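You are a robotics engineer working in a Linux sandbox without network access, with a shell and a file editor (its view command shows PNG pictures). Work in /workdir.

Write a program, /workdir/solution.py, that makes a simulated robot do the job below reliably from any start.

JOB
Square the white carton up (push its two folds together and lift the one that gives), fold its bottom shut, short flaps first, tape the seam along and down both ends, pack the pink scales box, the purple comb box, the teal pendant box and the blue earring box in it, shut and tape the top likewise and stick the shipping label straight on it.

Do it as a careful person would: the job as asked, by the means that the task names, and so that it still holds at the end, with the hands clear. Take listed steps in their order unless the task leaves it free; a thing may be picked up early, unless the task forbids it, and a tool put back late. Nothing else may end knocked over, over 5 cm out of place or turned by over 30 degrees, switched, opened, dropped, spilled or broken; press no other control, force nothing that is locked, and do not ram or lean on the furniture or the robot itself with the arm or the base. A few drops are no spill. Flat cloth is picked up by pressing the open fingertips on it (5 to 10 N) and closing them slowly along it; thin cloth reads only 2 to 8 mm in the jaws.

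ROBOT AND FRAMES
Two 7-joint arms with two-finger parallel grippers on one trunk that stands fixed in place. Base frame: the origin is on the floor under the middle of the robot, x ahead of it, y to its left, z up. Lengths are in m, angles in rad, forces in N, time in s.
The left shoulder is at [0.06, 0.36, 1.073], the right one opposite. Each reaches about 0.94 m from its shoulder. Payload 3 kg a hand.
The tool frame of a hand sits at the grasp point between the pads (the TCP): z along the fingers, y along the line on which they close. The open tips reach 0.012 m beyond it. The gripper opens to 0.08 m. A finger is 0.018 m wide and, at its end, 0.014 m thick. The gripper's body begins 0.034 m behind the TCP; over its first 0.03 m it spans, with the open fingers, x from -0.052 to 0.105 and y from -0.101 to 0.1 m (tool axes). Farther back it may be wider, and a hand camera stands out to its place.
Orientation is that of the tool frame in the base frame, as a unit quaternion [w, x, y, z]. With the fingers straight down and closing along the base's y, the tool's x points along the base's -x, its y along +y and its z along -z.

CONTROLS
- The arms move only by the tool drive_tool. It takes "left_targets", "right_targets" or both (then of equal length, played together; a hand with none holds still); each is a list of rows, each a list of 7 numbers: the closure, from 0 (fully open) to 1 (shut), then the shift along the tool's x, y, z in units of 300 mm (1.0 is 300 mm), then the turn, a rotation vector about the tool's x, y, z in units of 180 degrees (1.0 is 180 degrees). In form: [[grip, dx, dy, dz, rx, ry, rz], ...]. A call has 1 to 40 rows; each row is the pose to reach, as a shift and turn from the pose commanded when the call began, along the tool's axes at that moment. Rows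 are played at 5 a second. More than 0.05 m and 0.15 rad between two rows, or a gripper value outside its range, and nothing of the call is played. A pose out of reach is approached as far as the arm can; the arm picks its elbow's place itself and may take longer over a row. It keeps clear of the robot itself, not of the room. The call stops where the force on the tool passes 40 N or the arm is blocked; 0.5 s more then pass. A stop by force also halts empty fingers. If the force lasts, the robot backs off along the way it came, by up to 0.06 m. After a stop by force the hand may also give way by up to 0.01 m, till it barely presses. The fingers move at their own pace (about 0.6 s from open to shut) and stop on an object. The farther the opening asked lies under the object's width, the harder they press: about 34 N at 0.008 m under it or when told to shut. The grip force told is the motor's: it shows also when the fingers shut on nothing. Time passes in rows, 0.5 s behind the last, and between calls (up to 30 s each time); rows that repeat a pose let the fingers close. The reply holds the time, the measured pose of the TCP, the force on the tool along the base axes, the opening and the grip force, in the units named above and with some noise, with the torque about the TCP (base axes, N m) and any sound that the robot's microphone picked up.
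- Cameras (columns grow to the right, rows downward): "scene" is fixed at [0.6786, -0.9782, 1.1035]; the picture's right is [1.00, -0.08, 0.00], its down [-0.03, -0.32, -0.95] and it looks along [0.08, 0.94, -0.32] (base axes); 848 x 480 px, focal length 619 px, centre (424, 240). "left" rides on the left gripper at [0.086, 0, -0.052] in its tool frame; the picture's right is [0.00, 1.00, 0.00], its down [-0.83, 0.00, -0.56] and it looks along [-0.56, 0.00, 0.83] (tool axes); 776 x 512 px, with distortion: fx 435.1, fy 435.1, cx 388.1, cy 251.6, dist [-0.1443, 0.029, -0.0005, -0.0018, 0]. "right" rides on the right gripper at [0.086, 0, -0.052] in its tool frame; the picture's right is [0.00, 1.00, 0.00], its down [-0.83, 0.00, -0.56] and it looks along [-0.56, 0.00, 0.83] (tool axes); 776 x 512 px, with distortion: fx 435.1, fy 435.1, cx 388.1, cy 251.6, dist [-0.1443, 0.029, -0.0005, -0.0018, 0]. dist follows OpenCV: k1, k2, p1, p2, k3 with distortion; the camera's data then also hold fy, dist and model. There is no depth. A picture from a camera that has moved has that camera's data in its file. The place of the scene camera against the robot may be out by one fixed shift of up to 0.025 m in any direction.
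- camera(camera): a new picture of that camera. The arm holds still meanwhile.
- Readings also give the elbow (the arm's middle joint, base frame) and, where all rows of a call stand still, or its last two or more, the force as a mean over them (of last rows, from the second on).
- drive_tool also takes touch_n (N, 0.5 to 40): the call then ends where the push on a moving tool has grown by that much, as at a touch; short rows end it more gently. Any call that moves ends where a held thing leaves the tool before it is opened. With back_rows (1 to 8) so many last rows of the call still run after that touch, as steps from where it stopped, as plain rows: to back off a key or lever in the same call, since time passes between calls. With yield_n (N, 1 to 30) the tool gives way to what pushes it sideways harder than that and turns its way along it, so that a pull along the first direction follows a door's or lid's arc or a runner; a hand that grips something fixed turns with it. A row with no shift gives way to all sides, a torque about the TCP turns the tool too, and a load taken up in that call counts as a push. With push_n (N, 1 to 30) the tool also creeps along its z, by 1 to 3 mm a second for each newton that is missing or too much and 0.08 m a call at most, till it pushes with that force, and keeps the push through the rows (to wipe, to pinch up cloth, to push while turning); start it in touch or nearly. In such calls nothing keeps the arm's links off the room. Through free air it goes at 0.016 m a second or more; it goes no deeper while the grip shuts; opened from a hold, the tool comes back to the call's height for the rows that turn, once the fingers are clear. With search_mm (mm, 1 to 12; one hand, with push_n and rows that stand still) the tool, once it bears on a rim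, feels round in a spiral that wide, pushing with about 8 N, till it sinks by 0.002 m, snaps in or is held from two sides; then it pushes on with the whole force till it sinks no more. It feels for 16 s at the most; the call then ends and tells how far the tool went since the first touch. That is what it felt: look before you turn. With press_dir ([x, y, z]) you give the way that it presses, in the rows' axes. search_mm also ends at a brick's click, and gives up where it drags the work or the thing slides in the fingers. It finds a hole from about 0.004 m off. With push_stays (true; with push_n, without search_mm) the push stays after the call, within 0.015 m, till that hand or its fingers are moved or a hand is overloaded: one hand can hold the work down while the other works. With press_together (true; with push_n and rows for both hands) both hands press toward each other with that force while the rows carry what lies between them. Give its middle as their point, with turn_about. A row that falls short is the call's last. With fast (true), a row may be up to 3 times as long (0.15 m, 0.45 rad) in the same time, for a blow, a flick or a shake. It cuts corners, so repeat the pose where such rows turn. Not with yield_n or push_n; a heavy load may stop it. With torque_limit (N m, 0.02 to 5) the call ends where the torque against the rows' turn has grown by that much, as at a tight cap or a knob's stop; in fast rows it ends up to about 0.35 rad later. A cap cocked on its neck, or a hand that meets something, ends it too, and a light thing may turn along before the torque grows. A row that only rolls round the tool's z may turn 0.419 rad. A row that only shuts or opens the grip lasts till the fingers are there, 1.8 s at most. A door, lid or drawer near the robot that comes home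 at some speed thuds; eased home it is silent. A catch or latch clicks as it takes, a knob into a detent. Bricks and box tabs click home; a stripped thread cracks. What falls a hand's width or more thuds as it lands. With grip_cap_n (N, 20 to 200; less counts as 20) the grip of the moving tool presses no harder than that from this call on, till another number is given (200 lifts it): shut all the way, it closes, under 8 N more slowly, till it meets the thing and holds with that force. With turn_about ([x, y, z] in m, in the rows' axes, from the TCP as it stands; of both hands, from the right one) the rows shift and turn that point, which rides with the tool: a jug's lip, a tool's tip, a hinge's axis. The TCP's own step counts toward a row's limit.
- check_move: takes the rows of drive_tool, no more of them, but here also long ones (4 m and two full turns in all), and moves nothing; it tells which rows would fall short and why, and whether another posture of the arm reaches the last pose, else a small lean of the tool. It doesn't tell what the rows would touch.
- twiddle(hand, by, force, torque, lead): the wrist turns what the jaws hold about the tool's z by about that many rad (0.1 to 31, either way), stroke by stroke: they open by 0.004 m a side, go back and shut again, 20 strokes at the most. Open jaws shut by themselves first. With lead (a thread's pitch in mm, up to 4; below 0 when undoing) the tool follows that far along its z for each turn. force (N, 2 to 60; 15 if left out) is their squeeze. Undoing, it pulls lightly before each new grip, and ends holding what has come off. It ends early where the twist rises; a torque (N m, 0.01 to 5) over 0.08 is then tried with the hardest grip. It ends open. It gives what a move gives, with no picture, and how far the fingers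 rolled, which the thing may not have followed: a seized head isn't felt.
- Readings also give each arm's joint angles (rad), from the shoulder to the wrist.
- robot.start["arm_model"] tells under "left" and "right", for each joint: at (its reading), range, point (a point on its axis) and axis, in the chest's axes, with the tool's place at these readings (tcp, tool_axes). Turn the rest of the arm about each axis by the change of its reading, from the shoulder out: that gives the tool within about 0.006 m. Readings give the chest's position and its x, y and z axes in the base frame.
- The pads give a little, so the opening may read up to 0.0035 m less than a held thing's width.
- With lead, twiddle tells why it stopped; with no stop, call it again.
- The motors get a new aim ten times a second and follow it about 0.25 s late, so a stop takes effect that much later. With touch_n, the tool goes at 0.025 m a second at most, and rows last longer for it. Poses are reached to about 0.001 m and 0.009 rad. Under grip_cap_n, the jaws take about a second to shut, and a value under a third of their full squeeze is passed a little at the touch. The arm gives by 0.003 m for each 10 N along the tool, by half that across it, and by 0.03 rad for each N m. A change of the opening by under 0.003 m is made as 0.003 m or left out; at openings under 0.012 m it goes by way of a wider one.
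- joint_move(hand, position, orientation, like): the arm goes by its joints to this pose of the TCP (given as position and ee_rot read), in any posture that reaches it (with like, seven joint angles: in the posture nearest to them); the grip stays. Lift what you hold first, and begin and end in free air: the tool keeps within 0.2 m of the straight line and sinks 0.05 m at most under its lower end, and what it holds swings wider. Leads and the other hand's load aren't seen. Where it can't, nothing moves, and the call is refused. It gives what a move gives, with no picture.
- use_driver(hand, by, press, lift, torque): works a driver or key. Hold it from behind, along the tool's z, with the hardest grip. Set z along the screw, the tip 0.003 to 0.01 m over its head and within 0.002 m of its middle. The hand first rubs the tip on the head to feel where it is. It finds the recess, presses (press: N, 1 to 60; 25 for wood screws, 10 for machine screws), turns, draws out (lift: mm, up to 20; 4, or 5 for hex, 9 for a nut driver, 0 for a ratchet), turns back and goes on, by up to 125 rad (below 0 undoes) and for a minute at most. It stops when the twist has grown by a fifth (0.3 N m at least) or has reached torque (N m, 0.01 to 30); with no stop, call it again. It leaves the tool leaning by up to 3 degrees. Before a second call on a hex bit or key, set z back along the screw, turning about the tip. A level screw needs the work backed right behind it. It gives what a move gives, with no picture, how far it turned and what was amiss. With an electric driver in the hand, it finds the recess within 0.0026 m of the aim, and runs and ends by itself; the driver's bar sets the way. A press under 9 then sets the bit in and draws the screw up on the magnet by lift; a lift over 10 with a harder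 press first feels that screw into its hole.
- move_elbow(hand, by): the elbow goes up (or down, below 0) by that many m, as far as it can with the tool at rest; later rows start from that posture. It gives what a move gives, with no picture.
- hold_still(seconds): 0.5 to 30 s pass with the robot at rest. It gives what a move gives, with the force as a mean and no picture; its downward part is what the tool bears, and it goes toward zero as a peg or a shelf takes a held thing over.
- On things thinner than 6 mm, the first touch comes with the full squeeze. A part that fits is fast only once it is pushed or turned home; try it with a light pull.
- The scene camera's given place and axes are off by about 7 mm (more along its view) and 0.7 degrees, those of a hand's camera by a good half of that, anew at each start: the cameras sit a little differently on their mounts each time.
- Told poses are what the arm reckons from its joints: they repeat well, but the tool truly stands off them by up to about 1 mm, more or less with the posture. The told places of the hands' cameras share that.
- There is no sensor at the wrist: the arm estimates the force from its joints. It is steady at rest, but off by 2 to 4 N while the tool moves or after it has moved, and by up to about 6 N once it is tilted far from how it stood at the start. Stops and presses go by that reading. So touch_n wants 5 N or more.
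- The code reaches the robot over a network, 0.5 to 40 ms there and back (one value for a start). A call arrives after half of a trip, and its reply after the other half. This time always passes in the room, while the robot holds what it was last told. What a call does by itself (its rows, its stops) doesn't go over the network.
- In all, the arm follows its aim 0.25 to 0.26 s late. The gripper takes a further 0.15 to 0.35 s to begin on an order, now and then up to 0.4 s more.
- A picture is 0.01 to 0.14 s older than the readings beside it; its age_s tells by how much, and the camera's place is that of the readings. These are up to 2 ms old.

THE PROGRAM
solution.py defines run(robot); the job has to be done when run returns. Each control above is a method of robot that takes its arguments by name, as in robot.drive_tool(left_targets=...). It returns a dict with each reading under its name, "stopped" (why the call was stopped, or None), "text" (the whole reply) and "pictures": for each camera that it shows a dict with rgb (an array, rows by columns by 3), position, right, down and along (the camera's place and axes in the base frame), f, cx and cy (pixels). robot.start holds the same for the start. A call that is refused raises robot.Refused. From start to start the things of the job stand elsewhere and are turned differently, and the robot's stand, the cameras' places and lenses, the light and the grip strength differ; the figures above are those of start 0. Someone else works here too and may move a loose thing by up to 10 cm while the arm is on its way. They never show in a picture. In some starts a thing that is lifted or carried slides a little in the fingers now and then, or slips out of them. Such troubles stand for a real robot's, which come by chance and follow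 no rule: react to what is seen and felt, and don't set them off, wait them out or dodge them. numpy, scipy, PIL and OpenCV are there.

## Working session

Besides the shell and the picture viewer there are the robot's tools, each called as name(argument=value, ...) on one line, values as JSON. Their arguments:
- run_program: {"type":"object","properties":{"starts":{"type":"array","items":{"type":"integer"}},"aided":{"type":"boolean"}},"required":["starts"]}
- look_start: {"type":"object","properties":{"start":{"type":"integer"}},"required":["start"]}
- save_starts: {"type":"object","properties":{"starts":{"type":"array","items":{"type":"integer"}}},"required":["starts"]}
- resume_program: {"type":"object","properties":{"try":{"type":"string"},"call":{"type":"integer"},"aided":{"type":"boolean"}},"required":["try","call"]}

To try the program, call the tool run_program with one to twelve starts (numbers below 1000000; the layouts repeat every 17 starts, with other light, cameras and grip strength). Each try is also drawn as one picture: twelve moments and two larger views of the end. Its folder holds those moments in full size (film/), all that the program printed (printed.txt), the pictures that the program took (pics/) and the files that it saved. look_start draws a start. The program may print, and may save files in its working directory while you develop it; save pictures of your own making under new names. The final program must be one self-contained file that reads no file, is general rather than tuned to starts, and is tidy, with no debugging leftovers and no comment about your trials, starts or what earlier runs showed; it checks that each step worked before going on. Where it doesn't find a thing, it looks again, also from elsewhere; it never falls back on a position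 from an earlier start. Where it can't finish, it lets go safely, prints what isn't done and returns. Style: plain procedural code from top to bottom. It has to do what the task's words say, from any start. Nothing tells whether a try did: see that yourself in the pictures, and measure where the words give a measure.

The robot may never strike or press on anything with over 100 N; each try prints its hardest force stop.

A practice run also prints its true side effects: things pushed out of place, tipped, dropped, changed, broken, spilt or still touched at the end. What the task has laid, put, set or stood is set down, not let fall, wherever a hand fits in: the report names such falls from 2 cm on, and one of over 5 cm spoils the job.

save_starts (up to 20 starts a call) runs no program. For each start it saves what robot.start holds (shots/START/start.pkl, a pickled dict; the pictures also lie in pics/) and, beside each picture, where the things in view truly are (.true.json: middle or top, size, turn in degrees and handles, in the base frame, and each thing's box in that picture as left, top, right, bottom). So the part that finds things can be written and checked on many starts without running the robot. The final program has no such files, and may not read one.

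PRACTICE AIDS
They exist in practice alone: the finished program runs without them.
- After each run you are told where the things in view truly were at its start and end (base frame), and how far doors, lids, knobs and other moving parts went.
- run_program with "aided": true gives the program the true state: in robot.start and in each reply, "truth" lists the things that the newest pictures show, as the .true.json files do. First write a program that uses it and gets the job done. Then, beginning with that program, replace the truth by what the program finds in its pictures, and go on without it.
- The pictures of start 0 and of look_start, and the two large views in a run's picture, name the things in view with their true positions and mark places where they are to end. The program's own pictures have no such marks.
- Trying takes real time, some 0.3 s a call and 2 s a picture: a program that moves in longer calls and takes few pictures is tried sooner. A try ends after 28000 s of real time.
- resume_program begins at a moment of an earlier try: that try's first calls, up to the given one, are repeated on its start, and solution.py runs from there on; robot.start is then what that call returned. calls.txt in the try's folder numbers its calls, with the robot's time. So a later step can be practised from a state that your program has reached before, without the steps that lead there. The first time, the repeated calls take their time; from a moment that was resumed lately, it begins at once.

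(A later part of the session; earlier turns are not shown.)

View /workdir/dev/m.jpg

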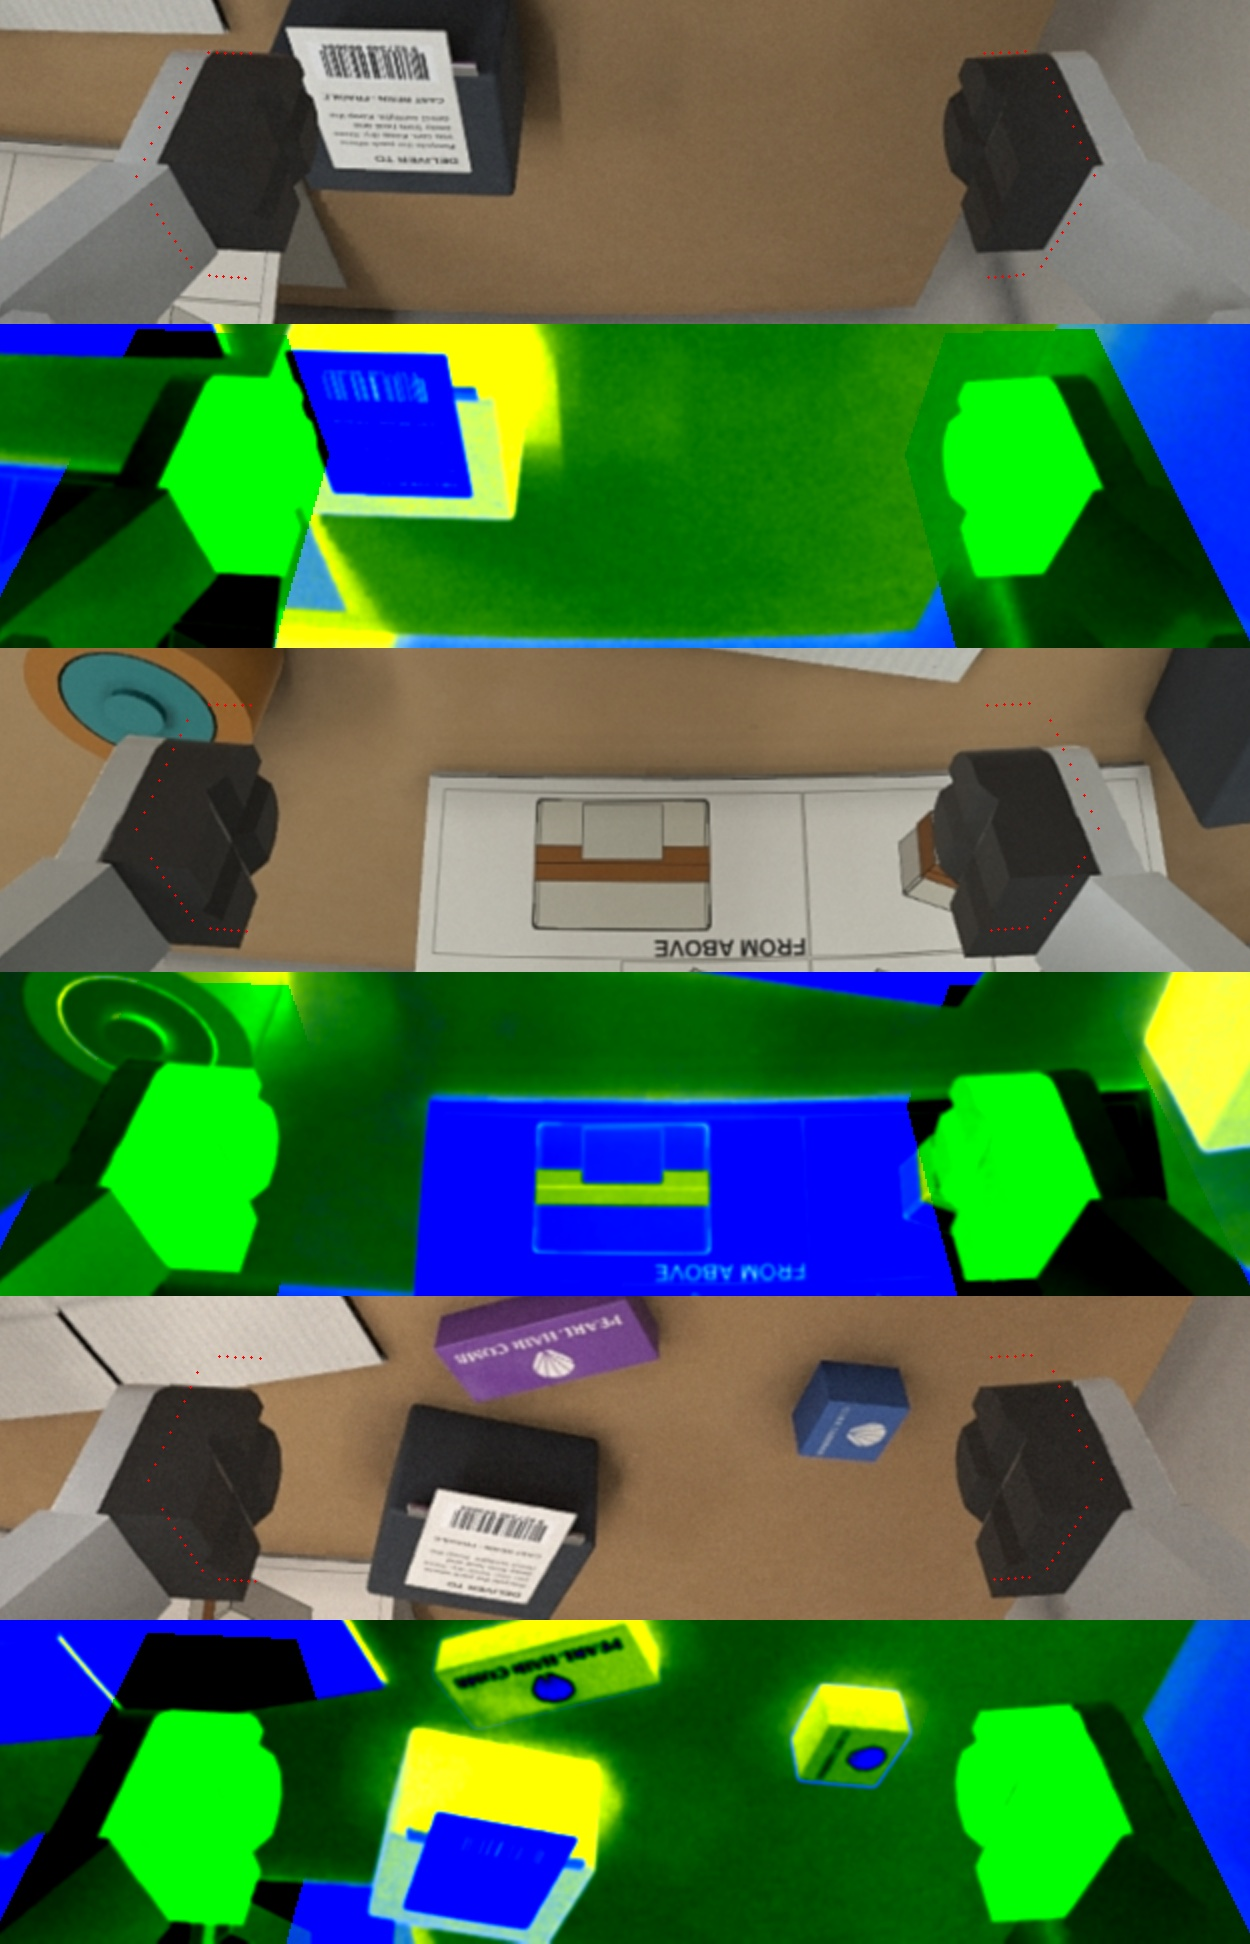

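```bash
cd /workdir; echo ------; cat src/a_geo.py; echo ------; cat src/c_vis.py
```

```text
------
import cv2
import numpy as np
from scipy.ndimage import map_coordinates
from scipy.optimize import minimize
from scipy.spatial.transform import Rotation


# ---------------------------------------------------------------- geometry

X, Y, Z = np.eye(3)
inv = np.linalg.inv


def unit(v):
    return np.asarray(v, float) / np.linalg.norm(v)


def rot(axis, degrees):
    return Rotation.from_rotvec(unit(axis) * np.radians(degrees)).as_matrix()


def pose(p, R=np.eye(3)):
    T = np.eye(4)
    T[:3, :3], T[:3, 3] = R, p
    return T


def placed(x, y, z, yaw=0.0):
    return pose([x, y, z], rot(Z, yaw))


def yaw_of(T):
    return np.degrees(np.arctan2(T[1, 0], T[0, 0]))


def apply(T, points):
    return np.asarray(points, float) @ T[:3, :3].T + T[:3, 3]


def between(A, B, s):
    turn = Rotation.from_matrix(A[:3, :3].T @ B[:3, :3]).as_rotvec()
    return pose(A[:3, 3] + s * (B[:3, 3] - A[:3, 3]), A[:3, :3] @ Rotation.from_rotvec(s * turn).as_matrix())


def apart(A, B):
    """The distance (m) and the angle (degrees) between two poses."""
    return np.linalg.norm(A[:3, 3] - B[:3, 3]), np.degrees(Rotation.from_matrix(A[:3, :3].T @ B[:3, :3]).magnitude())


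DOWN = rot(Y, 180)
------


# ---------------------------------------------------------------- seeing

HUES = {"pink": (0.36, 0.15), "purple": (0.42, 0.65), "teal": (-0.8, 0.0), "blue": (-0.32, 0.46),
        "orange": (0.45, -0.9)}


def project(view, points):
    """The pixels (column, row) of points in the base frame; NaN behind the camera or far outside."""
    p = (points - view["eye"][:3, 3]) @ view["eye"][:3, :3]
    depth = np.where(p[..., 2] > 0.01, p[..., 2], np.nan)
    x, y = p[..., 0] / depth, p[..., 1] / depth
    r2 = x * x + y * y
    k1, k2, p1, p2, k3 = view["dist"]
    k = np.where(r2 < 2.0, 1 + r2 * (k1 + r2 * (k2 + r2 * k3)), np.nan)
    return (view["cx"] + view["f"] * (x * k + 2 * p1 * x * y + p2 * (r2 + 2 * x * x)),
            view["cy"] + view["fy"] * (y * k + 2 * p2 * x * y + p1 * (r2 + 2 * y * y)))


def sample(view, layer, points):
    """A layer's values at the points; NaN outside the picture and behind the fingers."""
    u, v = np.nan_to_num(project(view, points), nan=-9.0)
    return map_coordinates(view[layer], [v, u], order=1, cval=np.nan)


def make_view(picture, tool, opening, mount):
    """Turns a hand camera's picture into one layer per colour, with the fingers' grey as the white."""
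    told = pose(picture["position"], np.column_stack([picture[k] for k in ("right", "down", "along")]))
    view = {k: picture[k] for k in ("f", "fy", "cx", "cy", "dist")}
    view["eye"] = tool @ mount @ inv(tool) @ told
    r, g, b = np.log(cv2.GaussianBlur(picture["rgb"].astype(np.float32), (0, 0), 0.8) + 4).transpose(2, 0, 1)
    view.update(red=r - g, yellow=b - g, light=g)
    shanks = apply(tool, [[0.01, side * (opening / 2 + y), z] for side in (1, -1)
                          for y in (0.014, 0.016, 0.018) for z in (-0.015, -0.017, -0.019)])
    u, v, light = (view[k] - np.nanmedian(sample(view, k, shanks)) for k in ("red", "yellow", "light"))
    fingers = np.zeros(g.shape, np.uint8)
    for side in (1, -1):
        corners = [[x, side * (opening / 2 + y), z] for x in (-0.011, 0.012)
                   for y, z in ((-0.002, 0.014), (0.016, 0.014), (-0.002, -0.04), (0.032, -0.03))]
        pixels = np.column_stack(project(view, apply(tool, corners)))
        cv2.fillConvexPoly(fingers, cv2.convexHull(np.int32(pixels[np.isfinite(pixels[:, 0])])), 1)
    hidden = np.where(fingers > 0, np.nan, 0)
    grey = np.clip(1.2 - np.hypot(u - 0.01, v + 0.01) / 0.25, 0, 1)
    view["pad"] = np.clip(0.15 - light, 0, 1)
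    view["black"] = np.clip(-0.3 - light, 0, 0.7) / 0.7 + hidden
    view["white"] = grey * np.clip(light + 1.2, 0, 0.6) / 0.6 + hidden
    for name, (a, b) in HUES.items():
        match = (u * a + v * b - 1.5 * abs(u * b - v * a)) / (a * a + b * b)
        view[name] = np.clip((match - (0.6 if name == "orange" else 0.25)) / 0.4, 0, 1) + hidden
    return view


def prism(colour, corners, bottom, top, spacing=0.008):
    """An upright prism as points on its edges, each with the normals of the two faces that meet there."""
    a = np.array([[x, y, 0.0] for x, y in corners])
    b = np.roll(a, -1, axis=0)
    normals = [unit(np.cross(q - p, Z)) for p, q in zip(a, b)]
    points = []
    for i, (p, q) in enumerate(zip(a, b)):
        for start, end, other in ((p + top * Z, q + top * Z, Z), (p + bottom * Z, q + bottom * Z, -Z),
                                  (p + bottom * Z, p + top * Z, normals[i - 1])):
            n = round(np.linalg.norm(end - start) / spacing)
            points += [(start + (k + 0.5) / n * (end - start), normals[i], other) for k in range(n)]
    return (colour, *np.array(points).transpose(1, 0, 2))


def block(colour, size, middle=(0, 0, 0), spacing=0.008):
    (x, y, z), (a, b, c) = middle, np.asarray(size) / 2
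    return prism(colour, [(x - a, y - b), (x + a, y - b), (x + a, y + b), (x - a, y + b)], z - c, z + c, spacing)


def drum(colour, x, y, radius, bottom, top):
    angles = np.linspace(0, 2 * np.pi, 20, endpoint=False)
    return prism(colour, np.column_stack([x + radius * np.cos(angles), y + radius * np.sin(angles)]), bottom, top,
                 min(0.008, radius / 2))


def contrast(views, model, poses, reach):
    """For each pose, from 0 to 1: how much of the model's colour ends just at its outline."""
    R, t = poses[:, :3, :3], poses[:, None, :3, 3]
    total = seen = outline = 0
    for view in views:
        eye = (view["eye"][:3, 3] - t) @ R
        for colour, points, first, second in model:
            rim = (((eye - points) * first).sum(2) > 0) != (((eye - points) * second).sum(2) > 0)
            out = reach * (first + second) / (1 + (first * second).sum(1, keepdims=True))
            inside, outside = (sample(view, colour, p @ R.transpose(0, 2, 1) + t) for p in (points - out, points + out))
            valid = rim & np.isfinite(inside - outside)
            total = total + np.where(valid, inside - outside, 0).sum(1)
            seen, outline = seen + valid.sum(1), outline + rim.sum(1)
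    return total / np.maximum(seen, 0.6 * outline)


def refine(views, model, T, reach, free=(0, 1, 5)):
    """The pose near T whose outline fits best, and how well. free: shifts along and turns about T's axes."""
    lever = max(np.linalg.norm(part[1], axis=1).max() for part in model)

    def moved(values):
        change = np.zeros(6)
        change[list(free)] = values
        return T @ pose(change[:3], Rotation.from_rotvec(change[3:] / lever).as_matrix())

    fine = max(0.0003, 0.003 * min(np.linalg.norm(view["eye"][:3, 3] - T[:3, 3]) for view in views))
    best = np.zeros(len(free))
    for reach in np.geomspace(reach, fine, 4):
        simplex = best + reach * np.vstack([np.zeros(len(free)), np.eye(len(free))])
        best = minimize(lambda v: -sum(contrast(views, model, moved(v)[None], reach * s)[0] for s in (0.5, 1)), best,
                        method="Nelder-Mead",
                        options=dict(initial_simplex=simplex, xatol=reach / 12, fatol=1, maxfev=60 * len(free))).x
    return moved(best), contrast(views, model, moved(best)[None], 2 * fine)[0]


def search(views, model, middle, radius, yaws, step):
    """The best upright pose of the model within radius of middle, and how well it fits."""
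    offsets = np.arange(-radius, radius + 1e-6, step)
    spots = np.array([middle + x * X + y * Y for x in offsets for y in offsets])
    colour, points = model[0][:2]
    patch = np.array([[x, y, 0] for x in (-1, 0, 1) for y in (-1, 0, 1)]) * step * 1.5 + points[:, 2].max() * Z
    filled = np.max([np.nan_to_num(sample(view, colour, spots[:, None] + patch)).mean(1) for view in views], axis=0)
    if not (filled > 0.3).any():
        return pose(middle), 0.0
    turns = [rot(Z, yaw) for yaw in yaws]
    poses = np.array([pose(spot, R) for spot in spots[filled > 0.3] for R in turns])
    thinned = [(part[0], *(a[::max(1, len(a) // 80)] for a in part[1:])) for part in model]
    scores = np.concatenate([contrast(views, thinned, poses[i:i + 2000], step) for i in range(0, len(poses), 2000)])
    fits = []
    for _ in range(3):
        T = poses[scores.argmax()]
        fits.append(refine(views, model, T, step))
        scores[(np.linalg.norm(poses[:, :3, 3] - T[:3, 3], axis=1) < 2.5 * step) & (poses[:, :3, 0] @ T[:3, 0] > 0.9)] = -1
    return max(fits, key=lambda fit: fit[1])
```

```bash
cd /workdir/dev; for f in lib0.py dbg.py s1.py s2.py s3.py s4.py; do echo "#### $f"; cat $f; done
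```

```text
#### lib0.py
import numpy as np, cv2, pickle
from scipy.spatial.transform import Rotation as Rot

HANDS = ("left", "right")
S = {}

def unit(v):
    v = np.asarray(v, float); return v / np.linalg.norm(v)
def pose(p, R):
    T = np.eye(4); T[:3, :3] = R; T[:3, 3] = p; return T
def rot(axis, deg):
    return Rot.from_rotvec(unit(axis) * np.radians(deg)).as_matrix()
def frame(z, x):
    z = unit(z); x = np.asarray(x, float); x = unit(x - z * (x @ z))
    return np.column_stack([x, np.cross(z, x), z])
DOWN = frame([0, 0, -1], [-1, 0, 0])
def measured(h):
    w, x, y, z = S["r"][h + "_ee_rot"]
    return pose(S["r"][h + "_position"], Rot.from_quat([x, y, z, w]).as_matrix())
def begin(robot):
    S["robot"] = robot; S["r"] = robot.start
    S["cmd"] = {h: measured(h) for h in HANDS}
    S["grip"] = {h: 1.0 if robot.start[h + "_grip_force"] > 10 else min(1, max(0, 1 - robot.start[h + "_grip_width"] / 0.08)) for h in HANDS}
    restore()
def shift(v):
    return pose(v, np.eye(3))
def between(A, B, s):
    w = Rot.from_matrix(A[:3, :3].T @ B[:3, :3]).as_rotvec()
    return pose(A[:3, 3] + s * (B[:3, 3] - A[:3, 3]), A[:3, :3] @ Rot.from_rotvec(s * w).as_matrix())
def gap(A, B):
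    return np.linalg.norm(A[:3, 3] - B[:3, 3]), Rot.from_matrix(A[:3, :3].T @ B[:3, :3]).magnitude()
def row(base, T, g):
    D = np.linalg.inv(base) @ T
    return [float(g), *(D[:3, 3] / 0.3).tolist(), *(Rot.from_matrix(D[:3, :3]).as_rotvec() / np.pi).tolist()]
def play(paths, grips=None, **kw):
    hs = list(paths); n = len(paths[hs[0]])
    for a in range(0, n, 40):
        args = {}
        for h in hs:
            gs = grips[h] if grips and h in grips else [S["grip"][h]] * n
            args[h + "_targets"] = [row(S["cmd"][h], T, g) for T, g in zip(paths[h][a:a + 40], gs[a:a + 40])]
        r = S["robot"].drive_tool(**args, **kw); S["r"] = r
        if "out of reach" in r["text"] and not r["stopped"]:
            r["stopped"] = "out of reach"
        for h in hs:
            S["grip"][h] = args[h + "_targets"][-1][0]
            S["cmd"][h] = measured(h) if r["stopped"] else paths[h][a:a + 40][-1]
        trace()
        if r["stopped"]:
            return r
    return r
def move(left=None, right=None, step=0.04, turn=0.13, hold=0, **kw):
    goals = {h: (g if isinstance(g, list) else [g]) for h, g in zip(HANDS, (left, right)) if g is not None}
    n = max(len(g) for g in goals.values())
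    goals = {h: g + [g[-1]] * (n - len(g)) for h, g in goals.items()}
    at = {h: S["cmd"][h] for h in goals}; paths = {h: [] for h in goals}
    for k in range(n):
        m = 1
        for h in goals:
            d, a = gap(at[h], goals[h][k]); m = max(m, int(np.ceil(max(d / step, a / turn) - 1e-6)))
        for h in goals:
            paths[h] += [between(at[h], goals[h][k], (i + 1) / m) for i in range(m)]; at[h] = goals[h][k]
    for h in goals: paths[h] += [paths[h][-1]] * hold
    return play(paths, **kw)
def grip(left=None, right=None, rows=1, **kw):
    g = {h: [1 - w / 0.08] * rows for h, w in zip(HANDS, (left, right)) if w is not None}
    return play({h: [S["cmd"][h]] * rows for h in g}, g, **kw)
def snap(cam, name=None):
    r = S["robot"].camera(camera=cam); p = r["pictures"][cam]
    if name: pickle.dump((p, r.get("truth")), open(name + ".pkl", "wb"))
    return p
CAM_P = np.array([0.086, 0, -0.052]); CAM_A = unit([-0.56, 0, 0.83])
def aim(eye, target, xhint):
    """Tool pose whose camera sits at eye and looks at target; xhint: rough direction of the picture's up."""
    eye = np.asarray(eye, float)
    Rc = frame(np.asarray(target) - eye, xhint); Rt = frame(CAM_A, [1, 0, 0])
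    R = Rc @ Rt.T
    return pose(eye - R @ CAM_P, R)
#### dbg.py
LOG = open("log.txt", "w")
def log(*a):
    print(*a, file=LOG, flush=True)
def short(T):
    c = T.get("white carton", {})
    g = T.get("teal tape gun")
    return "%s yaw %s tilt %s %s %s" % (c.get("centre"), c.get("yaw"), c.get("tilt"), " ".join("%s=%s" % ("".join(w[0].upper() if w == "back" else w[0] for w in k.split()[2:4]), t["now"]) for k, t in sorted(T.items()) if "now" in t and abs(t["now"]) > 0.4 and k.split()[2:4] not in (["back", "wall"], ["right", "wall"])), "gun %s %s %s" % (g["centre"], g["yaw"], g["tilt"]) if g else "")
def truth(tag="", cam="scene"):
    r = S["robot"].camera(camera=cam); T = {t["name"]: t for t in r.get("truth", [])}
    S["npic"] = S.get("npic", 0) + 1
    p = r["pictures"][cam]; nm = "v%03d_%s_%s" % (S["npic"], cam, tag.replace(" ", "_"))
    cv2.imwrite(nm + ".png", p["rgb"][..., ::-1])
    import json
    json.dump({**{k: (np.asarray(v).tolist()) for k, v in p.items() if k != "rgb"}, "truth": r.get("truth"), "hands": {h: measured(h).tolist() for h in HANDS}}, open(nm + ".json", "w"))
    log("  #%d %s" % (S["npic"], tag), short(T))
    return T
def st(tag="", hands=HANDS):
    r = S["r"]
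    log(tag, "t%.0f" % r["t"], *["| %s %s F %s w %.4f" % (h[0], r[h + "_position"], r[h + "_contact_force"], r[h + "_grip_width"]) for h in hands], *[l[:150] for l in r["text"].split("\n") if not l.startswith(("left_", "right_", "chest", "t:", "left joints", "right joints", "truth"))])
X, Y, Z = np.eye(3)
TRACE = open("trace.pkl", "wb")
def trace():
    pickle.dump({k: v for k, v in S.items() if k not in ("robot", "r")} | {"t": S["r"]["t"], "at": [S["r"][h + "_position"] for h in HANDS]}, TRACE); TRACE.flush()
    if S["r"]["stopped"] and "as much as was asked" not in S["r"]["text"]:
        log("   STOP", [l[:170] for l in S["r"]["text"].split("\n") if "stopped" in l or "reach" in l])
def restore():
    import glob
    t = S["r"]["t"]; best = None
    if t <= 0: return
    for f in sorted(glob.glob("/workdir/runs/*/trace.pkl")):
        with open(f, "rb") as fh:
            while True:
                try: e = pickle.load(fh)
                except Exception: break
                d = np.abs(np.array(e["at"]) - [S["r"][h + "_position"] for h in HANDS]).max()
                if -0.16 < t - e["t"] < 35 and d < 0.002 and (best is None or e["t"] > best["t"]): best = e
    log("restored", t, best and best["t"])
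    if best: S.update({k: v for k, v in best.items() if k != "npic"})
#### s1.py
def square(C, hold=3):
    def tip(y, z, side, tilt, depth=0.008):
        R = rot(X, -side * tilt) @ rot(Z, side * 90) @ DOWN
        return C @ pose(np.array([0, y, z]) - R @ [0.009, 0, 0.012 - depth], R)
    grip(left=0.05, right=0.05)
    move(left=[tip(0.135, 0.12, 1, 8), tip(0.135, 0.03, 1, 8)], right=[tip(-0.305, 0.12, -1, 8), tip(-0.305, 0.03, -1, 8)])
    move(left=tip(0.135, 0.010, 1, 8), right=tip(-0.305, 0.010, -1, 8), step=0.006, hold=2)
    for d in np.arange(0.009, 0.025, 0.002):
        move(left=tip(0.135 - d, 0.010, 1, 8), right=tip(-0.305 + d, 0.010, -1, 8), hold=2)
        if S["r"]["left_contact_force"][1] - S["r"]["right_contact_force"][1] > 14: break
    st("d %.3f" % d)
    yl, yr = 0.135 - d, -0.305 + d
    yb = yl - 0.24; w = yb - yr
    def hands(b, g, tl, tr, sl, sr, dl, dr, dv, out):
        u = np.array([np.cos(np.radians(b)), np.sin(np.radians(b))]); v = np.array([-np.cos(np.radians(g)), np.sin(np.radians(g))]); V = np.array([yb + dv, 0.009])
        sr += w - 0.17
        return tip(*(V + sl * u + [out, 0]), 1, tl, dl / 1000), tip(*(V + min(sr, w) * v + max(0, sr - w) * u - [out, 0]), -1, tr, dr / 1000)
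    S["k"] = np.array((0,0,8,8,.24,.17,8,8,0,0))
    def go(*k, n=12, **kw):
        P = [hands(*(S["k"] + (np.array(k) - S["k"]) * (i + 1) / n)) for i in range(n)]; S["k"] = np.array(k)
        move(left=[p[0] for p in P], right=[p[1] for p in P], hold=2, **kw); st("b %d g %d" % k[:2])
    go(0,10,8,8,.24,.17,8,8,0,0,n=8); go(0,30,15,8,.24,.17,8,8,0,0.002); go(15,40,25,8,.24,.17,8,8,.015,0.003); go(26,54,38,15,.24,.17,8,8,.05,0.002)
    go(34,66,52,25,.24,.17,8,8,.09,.003); go(45,72,65,40,.235,.17,4,4,.13,.004); truth("117")
    go(57,75,75,58,.225,.165,0,0,.13,.004); truth("132")
    l, r = S["cmd"]["left"], S["cmd"]["right"]; d = 0.012 * unit(l[:3, 3] - r[:3, 3])
    move(left=shift(-d) @ l, right=shift(d) @ r, step=0.0015, touch_n=6); st("limit"); truth("limit")
    S["robot"].hold_still(seconds=hold)
    go(68,45,78,58,.225,.165,0,0,.13,.004); go(70,20,78,52,.225,.165,0,0,.13,.004); truth("90")
    def roll(b, tl, tr, half=0.0):
        u = np.array([np.cos(np.radians(b)), np.sin(np.radians(b))]); n = np.array([-u[1], u[0]]); V = np.array([yb + 0.13, 0.009])
        l = V + 0.225 * u + [0.004, 0]
        return tip(*l, 1, tl, 0), tip(*(l + (0.1775 + half) * n), -1, tr, 0)
    r = S["cmd"]["right"]
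    move(right=shift(-0.03 * C[:3, 1]) @ r, step=0.005); truth("lean")
    move(right=roll(90, 85, 85, 0.03)[1])
    move(left=[roll(b, 85, 85)[0] for b in np.linspace(70, 90, 11)], hold=2); st("roll"); truth("roll")
    move(right=roll(90, 85, 85, -0.001)[1], step=0.005, hold=2); st("both"); truth("both")
    l, r = S["cmd"]["left"], S["cmd"]["right"]
    move(left=shift(0.03 * C[:3, 1]) @ l, right=shift(-0.03 * C[:3, 1]) @ r, step=0.005, hold=5); T = truth("free")
    return C @ shift([0, yb + 0.134 - 0.0885, 0.1235])
def both(K, half, dz=0.02):
    return dict(left=K @ pose([0, half + 0.012, dz], frame(-Y, -X)), right=K @ pose([0, -half - 0.012, dz], frame(Y, -X)))
def stand(K, x):
    move(**both(K, 0.125, 0.07)); grip(left=0.07, right=0.07); move(**both(K, 0.125)); truth("ready")
    half = 0.086
    move(**both(K, 0.096), step=0.008); move(**both(shift([0, 0, 0.006]) @ K, half), step=0.002, hold=2); st("squeezed"); truth("held")
    K1 = shift([0, 0, 0.08]) @ K
    move(**both(K1, half), step=0.015)
    K2 = pose([x, K[1, 3], 0.74 + 0.2], rot(Y, 90))
    P = [both(between(K1, K2, (i + 1) / 16), half) for i in range(16)]
    move(left=[p["left"] for p in P], right=[p["right"] for p in P], hold=2); st("turned"); truth("turned")
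    move(**both(pose([x, K[1, 3], 0.74 + 0.15], rot(Y, 90)), half), step=0.015)
    K3 = pose([x, K[1, 3], 0.74 + 0.135], rot(Y, 90))
    move(**both(K3, half), step=0.003, hold=2); st("down"); truth("down")
    move(**both(K3, 0.12), step=0.005, hold=5); truth("free")
    S["K"] = pose([x, K[1, 3], 0.9265], np.eye(3))
    move(left=shift([0, 0.03, 0.1]) @ S["cmd"]["left"], right=shift([0, -0.03, 0.1]) @ S["cmd"]["right"])
#### s2.py
def short_pose(K, end, inward, z, tilt):
    """end=+1 far (right hand), -1 near (left hand); the inner fingertip's outer edge is `inward` inside the crease, z above it."""
    R = rot(X, 20 * end) @ rot(Y, -tilt) @ rot(Z, -90 * end) @ DOWN
    edge = np.array([0, 0.054 * np.sign(R[0, 1]) * -end, 0.012])
    return K @ pose(np.array([end * (0.1218 - inward), 0, z]) - R @ edge, R)
def shorts(K, pts, **kw):
    move(left=[short_pose(K, -1, a, z, 0) for a, z, t in pts], right=[short_pose(K, 1, a, z, t) for a, z, t in pts], **kw)
def long_pose(K, side, phi, r, tilt, dx, off=0.0):
    a = np.radians(phi); n = 0.0018 + 0.009 + off
    R = rot(X, -side * tilt) @ rot(Z, side * 90) @ DOWN
    p = np.array([dx, side * (0.0868 - r * np.sin(a) + n * np.cos(a)), 0.001 + r * np.cos(a) + n * np.sin(a)])
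    return K @ pose(p - R @ [0, 0, 0.005], R)
def longs(K, pts, **kw):
    move(left=[long_pose(K, 1, p, r, t, -0.025, o) for p, r, t, o in pts], right=[long_pose(K, -1, p, r, t, 0.025, o) for p, r, t, o in pts], **kw)
#### s3.py
H = pose([-0.050, -0.0165, 0], rot(Y, -7) @ DOWN)
ROLLER = pose([0.1425, -0.0515, 0], np.eye(3))
def gun(K, x, z, a, y=0.0):
    R = np.column_stack([-Z, X, np.cross(Z, -X)]) @ rot(Z, a)
    return K @ pose([x, y, z], R) @ np.linalg.inv(ROLLER) @ H
def roller(K):
    return (np.linalg.inv(K) @ measured("right") @ np.linalg.inv(H) @ ROLLER)[:3, 3].round(4)
def press(K, x, z, b):
    R = rot(Y, -b) @ DOWN
    return K @ pose(np.array([x, 0, z]) - R @ [0.009 * np.sign(b), 0, 0.012], R)
def take_gun(G):
    grip(right=0.05)
    move(right=shift([0, 0, 0.12]) @ G @ H)
    move(right=G @ H, step=0.015, hold=3); st("at", ["right"])
    grip(right=0); st("grip", ["right"])
    move(right=shift([0, 0, 0.15]) @ G @ H, step=0.02, hold=3); st("up", ["right"])
    move(right=pose([0.66, -0.40, 0.98], rot(Z, -80)) @ H); st("turned", ["right"])
def side(K, x, y, z, b):
    R = rot(X, -b) @ rot(Z, -90) @ DOWN
    return K @ pose(np.array([x, y, z]) - R @ [0.009, 0, 0.012], R)
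#### s4.py
def flank(K, half, dx, dz, tilt):
    out = {}
    for h, s in zip(HANDS, (1, -1)):
        R = rot(Z, s * tilt) @ frame(-s * Y, -X)
        out[h] = K @ pose(np.array([dx, s * half, dz]) - R @ [0.009 * (tilt > 0), 0, 0.012], R)
    return out
def quarter(K, end, dx, dz, tilt, opening, half=0.086):
    g = lambda K, half: flank(K, half, dx, dz, tilt)
    grip(left=opening, right=opening)
    move(**g(shift([0, 0, 0.06]) @ K, 0.125)); move(**g(K, 0.125)); truth("ready")
    move(**g(K, 0.096), step=0.008); move(**g(shift([0, 0, 0.004]) @ K, half), step=0.002, hold=2); st("squeezed"); truth("held")
    tumble(K, end, g, half)
def tumble(K, end, g, half):
    K3 = pose(end, rot(Y, 90)); P = []
    for s in np.linspace(0, 1, 25)[1:]:
        T = between(K, K3, s); a = s * np.pi / 2
        T[2, 3] = 0.744 + (K[2, 3] - 0.74) * np.cos(a) + (end[2] - 0.74) * np.sin(a); P.append(g(T, half))
    move(left=[p["left"] for p in P], right=[p["right"] for p in P], step=0.015, hold=2); st("turned"); truth("turned")
    move(**g(shift([0, 0, 0.002]) @ K3, half), step=0.003, hold=2); st("down"); truth("down")
    move(**g(shift([0, 0, 0.002]) @ K3, 0.11), step=0.005, hold=3); truth("free")
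    move(**g(shift([0, 0, 0.05]) @ K3, 0.15))
def put_gun(G):
    move(right=pose([0.66, -0.40, 0.98], rot(Z, -80)) @ H, step=0.03, turn=0.08)
    move(right=shift([0, 0, 0.10]) @ G @ H, step=0.02, turn=0.06)
    move(right=shift([0, 0, 0.015]) @ G @ H, step=0.015, hold=3); st("above", ["right"])
    move(right=shift([0, 0, -0.004]) @ G @ H, step=0.002, touch_n=5); st("down", ["right"])
    grip(right=0.05); move(right=shift([0, 0, 0.15]) @ G @ H); truth("gun")
```

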